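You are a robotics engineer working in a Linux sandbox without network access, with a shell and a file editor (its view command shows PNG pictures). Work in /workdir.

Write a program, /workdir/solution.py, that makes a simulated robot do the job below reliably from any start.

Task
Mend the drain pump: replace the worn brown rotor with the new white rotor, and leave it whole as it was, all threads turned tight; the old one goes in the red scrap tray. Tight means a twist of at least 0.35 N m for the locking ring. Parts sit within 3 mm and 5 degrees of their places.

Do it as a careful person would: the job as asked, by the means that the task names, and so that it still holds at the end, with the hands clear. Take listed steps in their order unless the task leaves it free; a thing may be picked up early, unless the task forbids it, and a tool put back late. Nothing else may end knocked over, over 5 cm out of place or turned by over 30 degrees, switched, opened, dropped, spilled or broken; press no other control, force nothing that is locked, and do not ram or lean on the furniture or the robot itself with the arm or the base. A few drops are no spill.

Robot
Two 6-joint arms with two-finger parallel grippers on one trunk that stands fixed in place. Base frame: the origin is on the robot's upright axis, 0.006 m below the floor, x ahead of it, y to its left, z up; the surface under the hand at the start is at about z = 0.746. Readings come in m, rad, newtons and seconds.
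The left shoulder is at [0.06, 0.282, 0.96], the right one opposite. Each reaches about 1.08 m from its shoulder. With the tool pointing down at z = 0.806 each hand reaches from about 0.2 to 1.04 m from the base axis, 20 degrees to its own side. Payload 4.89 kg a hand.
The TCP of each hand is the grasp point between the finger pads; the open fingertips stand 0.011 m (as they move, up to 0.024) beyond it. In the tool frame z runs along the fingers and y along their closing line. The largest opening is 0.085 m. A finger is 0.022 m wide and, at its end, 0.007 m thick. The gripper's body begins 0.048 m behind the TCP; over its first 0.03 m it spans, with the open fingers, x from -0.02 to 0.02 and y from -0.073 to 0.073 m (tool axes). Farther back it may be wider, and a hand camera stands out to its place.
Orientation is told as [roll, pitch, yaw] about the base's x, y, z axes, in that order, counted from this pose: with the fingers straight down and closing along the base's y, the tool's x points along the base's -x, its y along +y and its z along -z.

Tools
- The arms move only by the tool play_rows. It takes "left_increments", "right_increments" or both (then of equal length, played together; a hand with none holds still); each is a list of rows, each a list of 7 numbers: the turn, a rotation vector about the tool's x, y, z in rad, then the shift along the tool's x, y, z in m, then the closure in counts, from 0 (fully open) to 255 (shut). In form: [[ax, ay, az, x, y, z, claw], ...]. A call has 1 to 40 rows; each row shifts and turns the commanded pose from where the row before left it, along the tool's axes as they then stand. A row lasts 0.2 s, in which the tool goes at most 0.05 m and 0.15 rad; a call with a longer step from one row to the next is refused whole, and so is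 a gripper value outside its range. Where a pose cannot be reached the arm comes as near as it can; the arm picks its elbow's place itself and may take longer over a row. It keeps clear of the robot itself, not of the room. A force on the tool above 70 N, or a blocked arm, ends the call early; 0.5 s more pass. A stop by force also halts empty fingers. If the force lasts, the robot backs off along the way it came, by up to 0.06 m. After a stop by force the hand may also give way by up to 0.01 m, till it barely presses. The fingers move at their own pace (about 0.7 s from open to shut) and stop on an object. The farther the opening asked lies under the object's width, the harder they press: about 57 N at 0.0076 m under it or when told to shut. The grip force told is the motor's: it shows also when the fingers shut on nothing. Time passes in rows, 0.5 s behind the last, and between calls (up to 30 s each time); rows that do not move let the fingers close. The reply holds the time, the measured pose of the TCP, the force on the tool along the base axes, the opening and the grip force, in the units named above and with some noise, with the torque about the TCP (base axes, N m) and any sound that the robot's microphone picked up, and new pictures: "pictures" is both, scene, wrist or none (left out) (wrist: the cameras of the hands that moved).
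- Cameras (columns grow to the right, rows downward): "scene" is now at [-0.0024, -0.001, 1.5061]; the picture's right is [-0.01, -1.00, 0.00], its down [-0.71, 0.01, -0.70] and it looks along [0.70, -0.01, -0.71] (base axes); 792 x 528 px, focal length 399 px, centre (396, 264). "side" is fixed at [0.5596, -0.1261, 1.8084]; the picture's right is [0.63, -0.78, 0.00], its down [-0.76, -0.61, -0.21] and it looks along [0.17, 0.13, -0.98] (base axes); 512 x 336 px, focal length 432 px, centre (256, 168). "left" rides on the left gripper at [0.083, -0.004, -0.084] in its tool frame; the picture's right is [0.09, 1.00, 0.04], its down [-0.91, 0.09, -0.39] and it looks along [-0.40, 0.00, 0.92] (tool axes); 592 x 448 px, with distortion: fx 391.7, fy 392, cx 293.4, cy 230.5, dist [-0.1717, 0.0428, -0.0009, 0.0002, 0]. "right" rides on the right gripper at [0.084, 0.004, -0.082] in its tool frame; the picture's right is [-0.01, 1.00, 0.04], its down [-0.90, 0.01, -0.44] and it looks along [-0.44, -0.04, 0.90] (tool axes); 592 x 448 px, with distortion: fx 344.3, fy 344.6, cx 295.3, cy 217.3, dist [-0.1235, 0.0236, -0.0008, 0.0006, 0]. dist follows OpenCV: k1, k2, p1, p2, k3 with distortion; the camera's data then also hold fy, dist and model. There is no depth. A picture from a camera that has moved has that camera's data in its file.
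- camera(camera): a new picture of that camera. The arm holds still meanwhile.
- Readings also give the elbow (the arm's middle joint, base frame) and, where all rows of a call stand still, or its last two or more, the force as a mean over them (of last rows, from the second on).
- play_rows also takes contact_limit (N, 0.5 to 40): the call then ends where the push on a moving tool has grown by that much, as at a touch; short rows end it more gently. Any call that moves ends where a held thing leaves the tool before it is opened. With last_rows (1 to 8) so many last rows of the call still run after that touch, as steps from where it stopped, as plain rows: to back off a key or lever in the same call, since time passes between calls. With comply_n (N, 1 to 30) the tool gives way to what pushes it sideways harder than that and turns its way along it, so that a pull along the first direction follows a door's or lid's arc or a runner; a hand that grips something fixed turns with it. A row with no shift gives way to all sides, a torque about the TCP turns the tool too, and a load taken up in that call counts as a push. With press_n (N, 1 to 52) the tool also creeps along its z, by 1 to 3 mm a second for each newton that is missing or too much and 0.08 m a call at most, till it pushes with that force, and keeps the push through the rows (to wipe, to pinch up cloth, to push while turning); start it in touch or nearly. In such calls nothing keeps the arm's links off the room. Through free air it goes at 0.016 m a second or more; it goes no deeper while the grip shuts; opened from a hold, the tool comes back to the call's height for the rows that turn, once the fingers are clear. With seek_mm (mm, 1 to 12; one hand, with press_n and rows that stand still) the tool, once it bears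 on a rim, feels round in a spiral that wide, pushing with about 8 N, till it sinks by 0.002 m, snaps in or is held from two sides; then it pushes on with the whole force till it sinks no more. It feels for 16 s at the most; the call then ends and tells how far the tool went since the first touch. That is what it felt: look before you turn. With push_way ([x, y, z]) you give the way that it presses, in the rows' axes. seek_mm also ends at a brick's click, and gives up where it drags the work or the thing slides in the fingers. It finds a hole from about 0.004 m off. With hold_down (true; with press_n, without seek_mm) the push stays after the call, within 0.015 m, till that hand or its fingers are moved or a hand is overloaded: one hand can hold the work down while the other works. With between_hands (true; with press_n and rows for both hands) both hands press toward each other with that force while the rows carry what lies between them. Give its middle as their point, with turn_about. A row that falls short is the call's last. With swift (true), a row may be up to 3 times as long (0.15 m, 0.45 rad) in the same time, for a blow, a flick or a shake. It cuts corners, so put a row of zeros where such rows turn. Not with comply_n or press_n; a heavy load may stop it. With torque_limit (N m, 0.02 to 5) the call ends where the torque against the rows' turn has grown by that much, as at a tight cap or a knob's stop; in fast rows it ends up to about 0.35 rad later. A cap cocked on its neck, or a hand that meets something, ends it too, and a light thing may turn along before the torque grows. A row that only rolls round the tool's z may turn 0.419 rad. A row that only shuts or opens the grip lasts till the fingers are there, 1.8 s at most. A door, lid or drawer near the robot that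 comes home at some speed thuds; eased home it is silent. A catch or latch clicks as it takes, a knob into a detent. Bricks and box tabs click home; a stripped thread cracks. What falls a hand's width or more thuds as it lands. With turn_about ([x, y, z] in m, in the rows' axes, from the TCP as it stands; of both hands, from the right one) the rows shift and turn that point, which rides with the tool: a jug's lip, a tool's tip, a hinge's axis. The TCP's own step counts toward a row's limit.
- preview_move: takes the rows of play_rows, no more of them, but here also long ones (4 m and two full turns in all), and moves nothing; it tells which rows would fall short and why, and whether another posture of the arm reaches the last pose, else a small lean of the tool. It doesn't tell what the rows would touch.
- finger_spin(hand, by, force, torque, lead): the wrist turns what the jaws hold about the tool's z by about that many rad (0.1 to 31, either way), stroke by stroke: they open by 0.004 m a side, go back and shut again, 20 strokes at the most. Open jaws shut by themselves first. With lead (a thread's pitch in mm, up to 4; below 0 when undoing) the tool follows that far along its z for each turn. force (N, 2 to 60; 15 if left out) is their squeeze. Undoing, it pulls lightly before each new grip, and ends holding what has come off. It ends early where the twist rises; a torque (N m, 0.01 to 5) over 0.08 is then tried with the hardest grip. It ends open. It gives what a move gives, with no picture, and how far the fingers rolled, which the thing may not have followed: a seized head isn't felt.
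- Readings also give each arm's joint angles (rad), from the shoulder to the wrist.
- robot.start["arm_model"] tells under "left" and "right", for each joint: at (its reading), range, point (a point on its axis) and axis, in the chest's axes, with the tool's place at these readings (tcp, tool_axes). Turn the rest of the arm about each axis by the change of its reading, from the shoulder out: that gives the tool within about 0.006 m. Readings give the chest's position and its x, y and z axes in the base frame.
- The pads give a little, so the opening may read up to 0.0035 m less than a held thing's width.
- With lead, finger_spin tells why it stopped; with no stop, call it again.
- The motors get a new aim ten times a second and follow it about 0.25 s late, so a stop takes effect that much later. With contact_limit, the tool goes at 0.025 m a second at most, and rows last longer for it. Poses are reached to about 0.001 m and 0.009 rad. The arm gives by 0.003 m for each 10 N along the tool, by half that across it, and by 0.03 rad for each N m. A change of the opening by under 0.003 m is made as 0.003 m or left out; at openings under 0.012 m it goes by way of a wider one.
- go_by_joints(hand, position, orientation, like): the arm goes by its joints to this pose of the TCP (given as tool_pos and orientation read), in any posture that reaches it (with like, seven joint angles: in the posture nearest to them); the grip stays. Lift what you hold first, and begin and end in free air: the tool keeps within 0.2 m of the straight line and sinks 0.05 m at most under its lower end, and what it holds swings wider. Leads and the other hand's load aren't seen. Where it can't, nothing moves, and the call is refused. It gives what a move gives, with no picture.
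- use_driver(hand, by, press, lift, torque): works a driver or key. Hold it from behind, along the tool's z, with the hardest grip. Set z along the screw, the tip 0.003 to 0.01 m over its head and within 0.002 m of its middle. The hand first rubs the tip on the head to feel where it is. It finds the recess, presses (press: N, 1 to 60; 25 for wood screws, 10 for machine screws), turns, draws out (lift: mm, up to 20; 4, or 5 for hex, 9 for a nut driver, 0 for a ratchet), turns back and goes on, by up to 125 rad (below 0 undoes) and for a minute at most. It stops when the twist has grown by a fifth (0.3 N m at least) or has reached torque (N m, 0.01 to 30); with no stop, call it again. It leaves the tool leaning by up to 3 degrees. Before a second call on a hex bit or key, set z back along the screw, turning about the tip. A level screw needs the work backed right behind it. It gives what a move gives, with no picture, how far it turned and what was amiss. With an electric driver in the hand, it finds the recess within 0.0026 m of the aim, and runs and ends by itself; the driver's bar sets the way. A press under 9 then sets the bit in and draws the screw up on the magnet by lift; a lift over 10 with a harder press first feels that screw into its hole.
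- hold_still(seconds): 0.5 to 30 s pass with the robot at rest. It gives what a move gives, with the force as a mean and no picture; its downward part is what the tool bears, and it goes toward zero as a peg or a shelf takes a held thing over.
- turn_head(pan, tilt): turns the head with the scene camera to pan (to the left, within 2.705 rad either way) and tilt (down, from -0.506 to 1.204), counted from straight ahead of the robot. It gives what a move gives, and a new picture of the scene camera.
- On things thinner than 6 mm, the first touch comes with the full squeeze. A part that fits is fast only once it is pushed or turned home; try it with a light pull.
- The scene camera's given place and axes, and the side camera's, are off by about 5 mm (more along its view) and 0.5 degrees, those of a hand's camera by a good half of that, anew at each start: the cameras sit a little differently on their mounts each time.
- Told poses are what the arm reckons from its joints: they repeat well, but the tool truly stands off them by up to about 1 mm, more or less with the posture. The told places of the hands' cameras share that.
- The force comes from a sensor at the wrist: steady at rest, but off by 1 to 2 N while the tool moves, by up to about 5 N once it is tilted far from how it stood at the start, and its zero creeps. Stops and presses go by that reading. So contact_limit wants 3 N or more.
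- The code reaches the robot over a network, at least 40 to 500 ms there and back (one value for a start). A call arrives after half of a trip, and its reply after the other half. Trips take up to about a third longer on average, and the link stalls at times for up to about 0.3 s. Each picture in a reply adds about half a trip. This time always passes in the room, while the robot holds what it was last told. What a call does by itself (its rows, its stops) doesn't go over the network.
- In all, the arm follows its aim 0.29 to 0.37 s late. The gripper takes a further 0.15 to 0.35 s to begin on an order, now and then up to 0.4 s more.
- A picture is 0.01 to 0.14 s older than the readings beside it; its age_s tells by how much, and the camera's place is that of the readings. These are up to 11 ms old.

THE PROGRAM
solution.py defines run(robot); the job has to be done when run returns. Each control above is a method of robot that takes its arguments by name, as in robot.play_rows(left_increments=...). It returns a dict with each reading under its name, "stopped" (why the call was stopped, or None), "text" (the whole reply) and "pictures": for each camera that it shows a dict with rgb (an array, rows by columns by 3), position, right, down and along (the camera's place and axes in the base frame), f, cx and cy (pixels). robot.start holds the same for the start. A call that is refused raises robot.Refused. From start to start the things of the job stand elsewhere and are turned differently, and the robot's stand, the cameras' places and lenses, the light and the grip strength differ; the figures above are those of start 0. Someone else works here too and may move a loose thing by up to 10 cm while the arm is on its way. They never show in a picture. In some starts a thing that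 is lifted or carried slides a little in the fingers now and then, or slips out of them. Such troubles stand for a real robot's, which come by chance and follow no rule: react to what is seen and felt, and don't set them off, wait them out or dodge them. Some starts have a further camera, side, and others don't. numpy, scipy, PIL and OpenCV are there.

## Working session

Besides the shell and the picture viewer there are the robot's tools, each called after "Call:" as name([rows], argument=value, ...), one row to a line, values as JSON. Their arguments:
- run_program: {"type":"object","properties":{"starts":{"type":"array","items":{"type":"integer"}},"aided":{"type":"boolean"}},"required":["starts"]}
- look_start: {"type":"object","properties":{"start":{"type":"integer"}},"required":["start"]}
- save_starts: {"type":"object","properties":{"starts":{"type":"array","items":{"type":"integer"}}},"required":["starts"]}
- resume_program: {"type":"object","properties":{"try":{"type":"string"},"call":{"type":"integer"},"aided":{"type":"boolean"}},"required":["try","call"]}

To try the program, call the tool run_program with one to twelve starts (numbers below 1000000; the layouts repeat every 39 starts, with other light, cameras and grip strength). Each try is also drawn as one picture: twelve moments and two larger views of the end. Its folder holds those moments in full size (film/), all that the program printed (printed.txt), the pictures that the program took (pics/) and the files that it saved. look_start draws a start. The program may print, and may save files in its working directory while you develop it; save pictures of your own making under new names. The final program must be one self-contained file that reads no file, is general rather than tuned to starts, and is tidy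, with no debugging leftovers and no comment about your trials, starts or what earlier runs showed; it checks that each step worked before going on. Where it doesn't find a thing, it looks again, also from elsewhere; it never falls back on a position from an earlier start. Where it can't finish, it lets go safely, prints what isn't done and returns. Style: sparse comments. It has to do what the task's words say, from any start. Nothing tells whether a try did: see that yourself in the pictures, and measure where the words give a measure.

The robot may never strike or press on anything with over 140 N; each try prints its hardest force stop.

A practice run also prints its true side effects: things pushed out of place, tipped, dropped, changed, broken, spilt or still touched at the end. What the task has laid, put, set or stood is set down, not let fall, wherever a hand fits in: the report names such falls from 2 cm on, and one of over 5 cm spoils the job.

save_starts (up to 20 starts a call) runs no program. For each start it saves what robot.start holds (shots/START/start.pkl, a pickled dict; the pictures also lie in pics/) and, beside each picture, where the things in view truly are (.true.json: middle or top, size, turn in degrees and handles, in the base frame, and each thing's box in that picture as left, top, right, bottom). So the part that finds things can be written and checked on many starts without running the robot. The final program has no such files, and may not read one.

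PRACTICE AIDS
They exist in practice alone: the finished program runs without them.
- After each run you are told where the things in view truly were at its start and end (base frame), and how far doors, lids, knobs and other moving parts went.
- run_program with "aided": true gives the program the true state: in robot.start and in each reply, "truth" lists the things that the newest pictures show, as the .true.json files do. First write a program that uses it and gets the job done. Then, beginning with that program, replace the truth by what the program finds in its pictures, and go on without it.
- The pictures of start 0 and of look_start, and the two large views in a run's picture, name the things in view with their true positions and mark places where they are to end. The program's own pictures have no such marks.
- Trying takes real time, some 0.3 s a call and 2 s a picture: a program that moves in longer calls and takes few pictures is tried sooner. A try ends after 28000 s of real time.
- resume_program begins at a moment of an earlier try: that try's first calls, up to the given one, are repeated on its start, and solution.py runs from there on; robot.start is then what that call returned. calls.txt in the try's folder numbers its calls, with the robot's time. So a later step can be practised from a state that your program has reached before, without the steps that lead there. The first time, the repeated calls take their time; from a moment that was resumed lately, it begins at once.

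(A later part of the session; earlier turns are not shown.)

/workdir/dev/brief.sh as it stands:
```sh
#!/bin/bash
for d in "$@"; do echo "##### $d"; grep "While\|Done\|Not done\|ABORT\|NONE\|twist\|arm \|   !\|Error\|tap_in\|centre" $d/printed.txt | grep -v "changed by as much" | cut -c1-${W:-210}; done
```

Call:
run_program(starts=[36,4,5,6,7,8,9,10,11,12,21,29], aided=true)

```text
start 36: the program ran to its end; ended at 616 s after 303 calls; force stops 0; side effects: none; picture: runs/024_start36/film.png
truly, at the start (base frame, m): white rotor middle [0.647, -0.655, 0.792], turned 39.0 degrees; pump cover middle [0.592, -0.462, 0.857], turned -87.0 degrees; locking ring middle [0.592, -0.462, 0.841], turned -33.0 degrees; red scrap tray top [0.613, -0.281, 0.766], turned 92.0 degrees; pump motor middle [0.612, -0.472, 0.801], turned -87.0 degrees; pump work board middle [0.633, -0.46, 0.766], turned -87.0 degrees; long silver link middle [0.639, -0.004, 0.762], turned 137.0 degrees
truly, at the end (base frame, m): white rotor middle [0.591, -0.463, 0.823], turned 38.0 degrees; pump cover middle [0.591, -0.463, 0.857], turned -91.0 degrees; locking ring middle [0.592, -0.463, 0.841], turned 42.0 degrees; worn brown rotor middle [0.61, -0.276, 0.796], turned -49.0 degrees; red scrap tray top [0.613, -0.281, 0.766], turned 92.0 degrees; pump motor middle [0.612, -0.473, 0.801], turned -88.0 degrees; pump work board middle [0.633, -0.461, 0.766], turned -87.0 degrees; red scrap tray middle [0.613, -0.281, 0.776], turned 92.0 degrees

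start 4: the program ran to its end; ended at 610 s after 304 calls; force stops 0; side effects: none; picture: runs/024_start4/film.png
truly, at the start (base frame, m): white rotor middle [0.907, -0.257, 0.789], turned 156.0 degrees; pump cover middle [0.824, -0.107, 0.855], turned -47.0 degrees; locking ring middle [0.824, -0.107, 0.841], turned -139.0 degrees; red scrap tray top [0.732, 0.05, 0.763], turned -39.0 degrees; long silver link middle [0.587, 0.228, 0.758], turned -173.0 degrees; red scrap tray middle [0.732, 0.05, 0.773], turned -39.0 degrees; pump motor middle [0.846, -0.102, 0.799], turned -47.0 degrees
truly, at the end (base frame, m): white rotor middle [0.825, -0.107, 0.821], turned 154.0 degrees; pump cover middle [0.824, -0.106, 0.855], turned -52.0 degrees; locking ring middle [0.824, -0.107, 0.839], turned 171.0 degrees; worn brown rotor middle [0.73, 0.052, 0.793], turned -38.0 degrees; red scrap tray top [0.733, 0.05, 0.763], turned -39.0 degrees; pump motor middle [0.846, -0.101, 0.799], turned -48.0 degrees; pump work board middle [0.855, -0.078, 0.763], turned -48.0 degrees; red scrap tray middle [0.733, 0.05, 0.773], turned -39.0 degrees

start 5: the program ran to its end; ended at 674 s after 302 calls; force stops 0; side effects: none; picture: runs/024_start5/film.png
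truly, at the start (base frame, m): white rotor middle [0.818, -0.277, 0.776], turned 17.0 degrees; pump cover middle [0.771, -0.126, 0.844], turned -50.0 degrees; locking ring middle [0.771, -0.126, 0.827], turned -50.0 degrees; red scrap tray top [0.676, 0.028, 0.749], turned 123.0 degrees; long silver link middle [0.567, 0.322, 0.745], turned -150.0 degrees; red scrap tray middle [0.676, 0.028, 0.759], turned 123.0 degrees; pump motor middle [0.793, -0.121, 0.786], turned -50.0 degrees; drain pump leaflet middle [0.961, 0.106, 0.865], turned -46.0 degrees; pump work board middle [0.803, -0.098, 0.749], turned -50.0 degrees
truly, at the end (base frame, m): white rotor middle [0.77, -0.126, 0.808], turned 15.0 degrees; pump cover middle [0.77, -0.126, 0.844], turned -54.0 degrees; locking ring middle [0.77, -0.126, 0.827], turned 176.0 degrees; worn brown rotor middle [0.668, 0.031, 0.781], turned -18.0 degrees; red scrap tray top [0.676, 0.029, 0.749], turned 123.0 degrees; pump motor middle [0.793, -0.122, 0.786], turned -51.0 degrees; pump work board middle [0.803, -0.098, 0.749], turned -50.0 degrees; red scrap tray middle [0.676, 0.029, 0.759], turned 123.0 degrees; long silver link middle [0.567, 0.322, 0.745], turned -150.0 degrees

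start 6: the program ran to its end; ended at 657 s after 280 calls; force stops 0; side effects: none; picture: runs/024_start6/film.png
truly, at the start (base frame, m): white rotor middle [0.857, -0.11, 0.777], turned 92.0 degrees; pump cover middle [0.814, 0.043, 0.845], turned -47.0 degrees; locking ring middle [0.814, 0.043, 0.829], turned 80.0 degrees; red scrap tray top [0.697, 0.17, 0.75], turned 132.0 degrees; red scrap tray middle [0.697, 0.17, 0.759], turned 132.0 degrees; pump motor middle [0.836, 0.049, 0.786], turned -47.0 degrees; long silver link middle [0.59, 0.476, 0.745], turned -124.0 degrees
truly, at the end (base frame, m): white rotor middle [0.814, 0.042, 0.809], turned 91.0 degrees; pump cover middle [0.815, 0.042, 0.844], turned -47.0 degrees; locking ring middle [0.814, 0.043, 0.828], turned 21.0 degrees; worn brown rotor middle [0.694, 0.172, 0.781], turned -42.0 degrees; red scrap tray top [0.697, 0.17, 0.75], turned 132.0 degrees; pump motor middle [0.837, 0.048, 0.786], turned -47.0 degrees; pump work board middle [0.846, 0.072, 0.75], turned -47.0 degrees; red scrap tray middle [0.697, 0.17, 0.759], turned 132.0 degrees

start 7: the program ran to its end; ended at 592 s after 285 calls; force stops 0; side effects: none; picture: runs/024_start7/film.png
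truly, at the start (base frame, m): white rotor middle [0.906, -0.059, 0.786], turned -166.0 degrees; pump cover middle [0.779, 0.031, 0.848], turned -39.0 degrees; locking ring middle [0.779, 0.031, 0.833], turned 7.0 degrees; red scrap tray top [0.667, 0.158, 0.762], turned 149.0 degrees; long silver link middle [0.564, 0.419, 0.757], turned -105.0 degrees; red scrap tray middle [0.667, 0.158, 0.771], turned 149.0 degrees; pump motor middle [0.798, 0.039, 0.795], turned -39.0 degrees; pump work board middle [0.803, 0.061, 0.762], turned -39.0 degrees
truly, at the end (base frame, m): white rotor middle [0.78, 0.03, 0.815], turned -169.0 degrees; pump cover middle [0.78, 0.03, 0.848], turned -41.0 degrees; locking ring middle [0.78, 0.031, 0.832], turned -91.0 degrees; worn brown rotor middle [0.665, 0.16, 0.79], turned -17.0 degrees; red scrap tray top [0.668, 0.159, 0.762], turned 149.0 degrees; pump motor middle [0.799, 0.039, 0.795], turned -40.0 degrees; pump work board middle [0.804, 0.061, 0.762], turned -39.0 degrees; red scrap tray middle [0.668, 0.159, 0.771], turned 149.0 degrees; long silver link middle [0.564, 0.419, 0.757], turned -105.0 degrees

start 8: the program ran to its end; ended at 584 s after 285 calls; force stops 0; side effects: none; picture: runs/024_start8/film.png
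truly, at the start (base frame, m): white rotor middle [0.887, -0.251, 0.783], turned 134.0 degrees; pump cover middle [0.802, -0.14, 0.848], turned -48.0 degrees; locking ring middle [0.802, -0.14, 0.832], turned 23.0 degrees; red scrap tray top [0.713, 0.005, 0.757], turned -56.0 degrees; long silver link middle [0.653, 0.254, 0.753], turned 162.0 degrees; red scrap tray middle [0.713, 0.005, 0.767], turned -56.0 degrees
truly, at the end (base frame, m): white rotor middle [0.802, -0.14, 0.814], turned 132.0 degrees; pump cover middle [0.803, -0.139, 0.848], turned -51.0 degrees; locking ring middle [0.803, -0.14, 0.832], turned 146.0 degrees; worn brown rotor middle [0.713, 0.003, 0.787], turned -20.0 degrees; red scrap tray top [0.713, 0.005, 0.757], turned -56.0 degrees; pump motor middle [0.824, -0.135, 0.792], turned -49.0 degrees; pump work board middle [0.833, -0.112, 0.757], turned -48.0 degrees; red scrap tray middle [0.713, 0.005, 0.767], turned -56.0 degrees

start 9: the program ran to its end; ended at 547 s after 281 calls; force stops 0; side effects: none; picture: runs/024_start9/film.png
truly, at the start (base frame, m): white rotor middle [0.789, -0.172, 0.762], turned 5.0 degrees; pump cover middle [0.775, -0.012, 0.839], turned -44.0 degrees; locking ring middle [0.775, -0.012, 0.823], turned -44.0 degrees; red scrap tray top [0.688, 0.127, 0.749], turned 131.0 degrees; long silver link middle [0.521, 0.399, 0.746], turned 179.0 degrees; red scrap tray middle [0.688, 0.127, 0.759], turned 131.0 degrees; drain pump leaflet middle [0.968, 0.23, 0.866], turned -35.0 degrees; pump motor middle [0.796, -0.006, 0.784], turned -44.0 degrees
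truly, at the end (base frame, m): white rotor middle [0.776, -0.012, 0.805], turned 5.0 degrees; pump cover middle [0.775, -0.012, 0.839], turned -46.0 degrees; locking ring middle [0.775, -0.012, 0.823], turned 42.0 degrees; worn brown rotor middle [0.682, 0.13, 0.779], turned -10.0 degrees; red scrap tray top [0.689, 0.127, 0.749], turned 131.0 degrees; pump motor middle [0.796, -0.006, 0.784], turned -45.0 degrees; pump work board middle [0.804, 0.017, 0.749], turned -44.0 degrees; red scrap tray middle [0.689, 0.127, 0.759], turned 131.0 degrees; long silver link middle [0.521, 0.399, 0.746], turned 179.0 degrees

start 10: the program ran to its end; ended at 572 s after 304 calls; force stops 0; side effects: none; picture: runs/024_start10/film.png
truly, at the start (base frame, m): white rotor middle [0.738, -0.285, 0.776], turned -155.0 degrees; pump cover middle [0.729, -0.12, 0.835], turned -67.0 degrees; locking ring middle [0.729, -0.12, 0.821], turned 43.0 degrees; red scrap tray top [0.682, 0.011, 0.752], turned -64.0 degrees; red scrap tray middle [0.682, 0.011, 0.761], turned -64.0 degrees; long silver link middle [0.55, 0.249, 0.749], turned -97.0 degrees; pump motor middle [0.75, -0.122, 0.784], turned -67.0 degrees; pump work board middle [0.764, -0.105, 0.752], turned -67.0 degrees; drain pump leaflet middle [0.959, 0.111, 0.87], turned -59.0 degrees
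truly, at the end (base frame, m): white rotor middle [0.73, -0.119, 0.804], turned -157.0 degrees; pump cover middle [0.73, -0.119, 0.835], turned -68.0 degrees; locking ring middle [0.73, -0.119, 0.821], turned 149.0 degrees; worn brown rotor middle [0.679, 0.008, 0.78], turned -40.0 degrees; red scrap tray top [0.683, 0.011, 0.752], turned -64.0 degrees; pump motor middle [0.75, -0.122, 0.784], turned -68.0 degrees; pump work board middle [0.765, -0.104, 0.752], turned -67.0 degrees; red scrap tray middle [0.683, 0.011, 0.761], turned -64.0 degrees; long silver link middle [0.55, 0.249, 0.749], turned -97.0 degrees

start 11: the program ran to its end; ended at 616 s after 316 calls; force stops 0; side effects: none; picture: runs/024_start11/film.png
truly, at the start (base frame, m): white rotor middle [0.958, -0.16, 0.775], turned -58.0 degrees; pump cover middle [0.833, -0.088, 0.84], turned -46.0 degrees; locking ring middle [0.833, -0.088, 0.824], turned -46.0 degrees; worn brown rotor middle [0.833, -0.088, 0.806], turned -46.0 degrees; red scrap tray top [0.735, 0.052, 0.749], turned 148.0 degrees; long silver link middle [0.59, 0.319, 0.745], turned -155.0 degrees; red scrap tray middle [0.735, 0.052, 0.758], turned 148.0 degrees
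truly, at the end (base frame, m): white rotor middle [0.833, -0.087, 0.806], turned -61.0 degrees; pump cover middle [0.833, -0.087, 0.84], turned -58.0 degrees; locking ring middle [0.833, -0.088, 0.824], turned 176.0 degrees; worn brown rotor middle [0.734, 0.05, 0.779], turned -35.0 degrees; red scrap tray top [0.736, 0.052, 0.749], turned 148.0 degrees; pump motor middle [0.855, -0.082, 0.784], turned -47.0 degrees; pump work board middle [0.863, -0.059, 0.749], turned -46.0 degrees; red scrap tray middle [0.736, 0.052, 0.758], turned 148.0 degrees; long silver link middle [0.59, 0.319, 0.745], turned -155.0 degrees

start 12: the program ran to its end; ended at 743 s after 366 calls; force stops 0; side effects: none; picture: runs/024_start12/film.png
truly, at the start (base frame, m): white rotor middle [0.928, -0.143, 0.779], turned -170.0 degrees; pump cover middle [0.836, -0.005, 0.845], turned -45.0 degrees; locking ring middle [0.836, -0.005, 0.83], turned -170.0 degrees; red scrap tray top [0.724, 0.132, 0.753], turned 139.0 degrees; long silver link middle [0.633, 0.395, 0.748], turned -156.0 degrees; red scrap tray middle [0.724, 0.132, 0.762], turned 139.0 degrees
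truly, at the end (base frame, m): white rotor middle [0.835, -0.005, 0.811], turned -64.0 degrees; pump cover middle [0.835, -0.005, 0.845], turned -50.0 degrees; locking ring middle [0.836, -0.005, 0.829], turned 158.0 degrees; worn brown rotor middle [0.722, 0.13, 0.783], turned -29.0 degrees; red scrap tray top [0.724, 0.132, 0.753], turned 139.0 degrees; pump motor middle [0.858, 0.001, 0.789], turned -46.0 degrees; pump work board middle [0.866, 0.024, 0.753], turned -45.0 degrees; red scrap tray middle [0.724, 0.132, 0.762], turned 139.0 degrees; long silver link middle [0.633, 0.395, 0.748], turned -156.0 degrees

start 21: the program ran to its end; ended at 553 s after 283 calls; force stops 0; side effects: none; picture: runs/024_start21/film.png
truly, at the start (base frame, m): white rotor middle [0.495, -0.133, 0.764], turned 162.0 degrees; pump cover middle [0.547, -0.002, 0.833], turned -73.0 degrees; locking ring middle [0.547, -0.002, 0.819], turned -21.0 degrees; red scrap tray top [0.521, 0.13, 0.752], turned -70.0 degrees; long silver link middle [0.68, 0.429, 0.748], turned 143.0 degrees; red scrap tray middle [0.521, 0.13, 0.76], turned -70.0 degrees; drain pump leaflet middle [0.856, -0.057, 0.87], turned -78.0 degrees; pump motor middle [0.567, -0.006, 0.783], turned -73.0 degrees; pump work board middle [0.582, 0.009, 0.752], turned -73.0 degrees
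truly, at the end (base frame, m): white rotor middle [0.547, -0.002, 0.803], turned 161.0 degrees; pump cover middle [0.548, -0.002, 0.833], turned -72.0 degrees; locking ring middle [0.548, -0.002, 0.819], turned 102.0 degrees; worn brown rotor middle [0.521, 0.128, 0.779], turned -62.0 degrees; red scrap tray top [0.521, 0.131, 0.752], turned -70.0 degrees; pump motor middle [0.567, -0.006, 0.783], turned -73.0 degrees; pump work board middle [0.583, 0.009, 0.752], turned -73.0 degrees; red scrap tray middle [0.521, 0.131, 0.76], turned -70.0 degrees

start 29: the program ran to its end; ended at 556 s after 274 calls; force stops 0; side effects: none; picture: runs/024_start29/film.png
truly, at the start (base frame, m): white rotor middle [0.594, -0.18, 0.769], turned -95.0 degrees; pump cover middle [0.627, 0.046, 0.839], turned -70.0 degrees; locking ring middle [0.627, 0.046, 0.826], turned 141.0 degrees; worn brown rotor middle [0.627, 0.046, 0.809], turned -70.0 degrees; red scrap tray top [0.604, 0.178, 0.758], turned -36.0 degrees; long silver link middle [0.688, 0.413, 0.755], turned -130.0 degrees; red scrap tray middle [0.604, 0.178, 0.767], turned -36.0 degrees; pump motor middle [0.647, 0.043, 0.789], turned -70.0 degrees; pump work board middle [0.662, 0.058, 0.757], turned -70.0 degrees
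truly, at the end (base frame, m): white rotor middle [0.628, 0.045, 0.809], turned -95.0 degrees; pump cover middle [0.628, 0.046, 0.839], turned -72.0 degrees; locking ring middle [0.628, 0.046, 0.825], turned 66.0 degrees; worn brown rotor middle [0.603, 0.178, 0.785], turned -62.0 degrees; red scrap tray top [0.604, 0.178, 0.758], turned -36.0 degrees; pump motor middle [0.648, 0.043, 0.789], turned -71.0 degrees; pump work board middle [0.663, 0.059, 0.757], turned -70.0 degrees; red scrap tray middle [0.604, 0.178, 0.767], turned -36.0 degrees
```

```bash
cd /workdir && ls && wc -l src/*.py && W=150 dev/brief.sh runs/024* | head -150
```

```text
dev
pics
runs
shots
solution.py
src
start0
tmp
  378 src/a_vision.py
  267 src/b_find.py
  186 src/c_arm.py
  686 src/d_job.py
 1517 total
##### runs/024_start10
[   5.6 c1 v0] arm right rough [ 0.699  -0.1129  0.8378]
[  57.6 c27 v13] centre ring [-0.  -0.  -1.5]
[  83.3 c42 v15] twist -0.02
[ 171.0 c79 v21] centre cover [-0.2  0.3  0.3]
[ 284.7 c147 v45] centre housing [ 0.1 -0.2  0. ]
[ 322.2 c168 v51] tap_in True -4.0 calls 2
[ 333.3 c175 v53] centre housing [ 0.1 -0.   0. ]
[ 369.1 c196 v59] tap_in True -4.6 calls 2
[ 381.6 c203 v61] centre cover [0.4 0.4 0. ]
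[ 415.8 c222 v67] tap_in True -2.2 calls 2
[ 427.1 c229 v69] centre ring [-0.1 -0.1  3.4]
[ 515.7 c256 v71]    ! stopped in row 40 (right hand): the torque grew by the amount asked
[ 524.5 c264 v71] twist 0.41
[ 529.0 c269 v71] twist 0.44
[ 533.5 c274 v71] twist 0.49
[ 538.2 c279 v71] twist 0.5
[ 542.7 c284 v71] twist 0.56
[ 547.2 c289 v71] twist 0.62
Done: the new rotor is in, the ring is tight (0.62 N m), the worn rotor is in the tray.
##### runs/024_start11
[   4.7 c1 v0] arm right rough [ 0.8149 -0.0835  0.8368]
[  59.3 c27 v13] centre ring [-0.3  0.1 -1.9]
[  84.1 c40 v15] twist -0.05
[ 172.6 c76 v21] centre cover [ 0.3 -0.1 -0.5]
[ 277.3 c135 v41] centre housing [-0.2 -0.1  0. ]
[ 319.3 c158 v47] tap_in True -5.0 calls 2
[ 331.6 c165 v49] centre housing [-0.1  0.1  0. ]
[ 367.7 c184 v55] tap_in True -1.5 calls 2
[ 379.9 c191 v57] centre cover [-0.6  0.4  0.7]
[ 459.3 c241 v63] tap_in True -2.2 calls 30
[ 470.6 c248 v65] centre ring [ 0.6 -0.4  3.5]
[ 556.6 c274 v67]    ! stopped in row 16 (right hand): the torque grew by the amount asked
[ 565.2 c281 v67] twist 0.34
[ 570.2 c286 v67] twist 0.31
[ 575.2 c291 v67] twist 0.49
[ 580.2 c296 v67] twist 0.59
[ 585.2 c301 v67] twist 0.78
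Done: the new rotor is in, the ring is tight (0.78 N m), the worn rotor is in the tray.
##### runs/024_start12
[   4.3 c1 v0] arm right rough [ 0.8366 -0.0086  0.8384]
[  48.1 c21 v10] examine new rotor NONE best 0 of 0 first []
[  57.1 c25 v12] examine new rotor NONE best 0.29 of 24 first [0.12, 0.11]
[  82.1 c35 v17] centre ring [-0.2 -0.1 -1. ]
[ 108.5 c49 v19] twist -0.02
[ 186.0 c81 v25] centre cover [ 0.6  0.4 -0.1]
[ 294.3 c140 v45] centre housing [-0.5 -0.3  0. ]
While trying to put in the new rotor: the new rotor is no longer where it was.
[ 328.1 c158 v52] centre housing [ 0.1 -0.   0. ]
[ 394.3 c185 v61] centre housing [-0. -0.  0.]
[ 444.4 c206 v67] tap_in True -3.9 calls 2
[ 460.9 c213 v69] centre housing [-0.1  0.1  0. ]
[ 505.5 c238 v75] tap_in True -3.4 calls 6
[ 518.3 c245 v77] centre cover [0.1 0.3 0.4]
[ 556.8 c265 v83] tap_in True -2.4 calls 2
[ 568.5 c272 v85] centre ring [-0.4 -0.4  3.1]
[ 654.1 c299 v87]    ! stopped in row 6 (right hand): the torque grew by the amount asked
[ 662.8 c306 v87] twist 0.08
[ 668.0 c311 v87] twist 0.3
[ 673.2 c316 v87] twist 0.36
[ 678.3 c321 v87] twist 0.54
[ 683.4 c326 v87] twist 0.6
[ 688.5 c331 v87] twist 0.57
[ 693.6 c336 v87] twist 0.56
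[ 698.9 c341 v87] twist 0.58
[ 704.0 c346 v87] twist 0.57
[ 709.4 c351 v87] twist 0.92
Done: the new rotor is in, the ring is tight (0.92 N m), the worn rotor is in the tray.
##### runs/024_start21
[   4.8 c1 v0] arm right rough [0.5318 0.0021 0.838 ]
[  57.6 c27 v13] centre ring [-0.2  0.  -1.6]
[  85.2 c43 v15] twist -0.04
[ 172.3 c80 v21] centre cover [ 0.2  0.2 -0.3]
[ 274.9 c141 v42] centre housing [ 0.1 -0.2  0. ]
[ 311.6 c161 v48] tap_in True -3.9 calls 2
[ 323.2 c168 v50] centre housing [0. 0. 0.]
[ 358.5 c187 v56] tap_in True -2.3 calls 2
[ 370.6 c194 v58] centre cover [0.1 0.4 0.1]
[ 406.6 c214 v64] tap_in True -2.0 calls 2
[ 418.4 c221 v66] centre ring [-0.2 -0.   4.4]
[ 505.8 c246 v68]    ! stopped in row 37 (right hand): the torque grew by the amount asked
[ 513.9 c253 v68] twist 0.25
[ 518.5 c258 v68] twist 0.48
[ 523.2 c263 v68] twist 0.59
[ 527.8 c268 v68] twist 0.69
Done: the new rotor is in, the ring is tight (0.69 N m), the worn rotor is in the tray.
##### runs/024_start29
[   4.1 c1 v0] arm right rough [0.6031 0.0449 0.8372]
[  58.9 c27 v13] centre ring [-0.1  0.1 -0.3]
[  85.2 c41 v15] twist -0.01
[ 161.9 c73 v21] centre cover [-0.2 -0.2  0.3]
[ 262.8 c130 v41] centre housing [ 0.3 -0.1  0. ]
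[ 303.9 c151 v47] tap_in True -4.4 calls 2
[ 315.9 c158 v49] centre housing [-0.1 -0.1  0. ]
[ 352.5 c178 v55] tap_in True -1.9 calls 2
[ 366.4 c185 v57] centre cover [ 0.6 -0.5  0.1]
[ 404.2 c205 v63] tap_in True -2.5 calls 2
[ 416.2 c212 v65] centre ring [-0.3  0.6  3.2]
[ 501.2 c237 v67]    ! stopped in row 15 (right hand): the torque grew by the amount asked
[ 509.9 c244 v67] twist 0.28
[ 514.9 c249 v67] twist 0.48
[ 520.0 c254 v67] twist 0.55
[ 525.0 c259 v67] twist 0.61
Done: the new rotor is in, the ring is tight (0.61 N m), the worn rotor is in the tray.
##### runs/024_start36
[   6.5 c1 v0] arm right rough [ 0.5726 -0.4656  0.8393]
[  61.1 c27 v13] centre ring [-0.1 -0.2 -1.7]
[  87.7 c41 v15] twist -0.01
[ 176.1 c76 v21] centre cover [-0.4 -0.3  0.6]
[ 288.4 c137 v43] centre housing [ 0.4 -0.2  0. ]
[ 331.1 c158 v49] tap_in True -4.2 calls 2
[ 342.2 c165 v51] centre housing [-0.2  0.3  0. ]
[ 390.2 c189 v59] tap_in True -1.8 calls 2
[ 403.3 c196 v61] centre cover [-0.3 -0.6  0.4]
[ 442.4 c216 v67] tap_in True -1.8 calls 2
[ 454.1 c223 v69] centre ring [0.2 0.2 4.7]
[ 548.9 c251 v71]    ! stopped in row 40 (right hand): the torque grew by the amount asked
[ 557.7 c258 v71] twist 0.26
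[ 562.9 c263 v71] twist 0.26
[ 568.1 c268 v71] twist 0.33
[ 573.2 c273 v71] twist 0.36
[ 578.3 c278 v71] twist 0.43
[ 583.6 c283 v71] twist 0.44
[ 589.0 c288 v71] twist 0.64
Done: the new rotor is in, the ring is tight (0.64 N m), the worn rotor is in the tray.
##### runs/024_start4
[   4.6 c1 v0] arm right rough [ 0.8154 -0.1076  0.8383]
[  59.2 c27 v13] centre ring [ 0.1  0.1 -0.9]
[  84.0 c40 v15] twist -0.06
[ 179.4 c82 v21] centre cover [0.1 0.2 0. ]
[ 284.9 c142 v41] centre housing [-0.1  0.1  0. ]
[ 323.9 c161 v47] tap_in True -4.6 calls 2
[ 335.6 c168 v49] centre housing [-0.1 -0.1  0. ]
[ 371.8 c187 v55] tap_in True -1.9 calls 2
[ 383.9 c194 v57] centre cover [0.5 0.2 0. ]
[ 420.5 c213 v63] tap_in True -1.4 calls 2
[ 431.9 c220 v65] centre ring [-0.6 -0.2  4.6]
[ 537.9 c252 v67]    ! stopped in row 7 (right hand): the torque grew by the amount asked
[ 546.6 c259 v67] twist 0.18
[ 551.7 c264 v67] twist 0.34
[ 556.7 c269 v67] twist 0.51
[ 561.8 c274 v67] twist 0.58
[ 567.0 c279 v67] twist 0.55
[ 572.1 c284 v67] twist 0.57
[ 577.4 c289 v67] twist 0.82
Done: the new rotor is in, the ring is tight (0.81 N m), the worn rotor is in the tray.
##### runs/024_start5
[   5.0 c1 v0] arm right rough [ 0.7317 -0.1252  0.8393]
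[  64.1 c27 v13] centre ring [-0.2 -0.  -2.4]
[  91.2 c40 v15] twist -0.03
```

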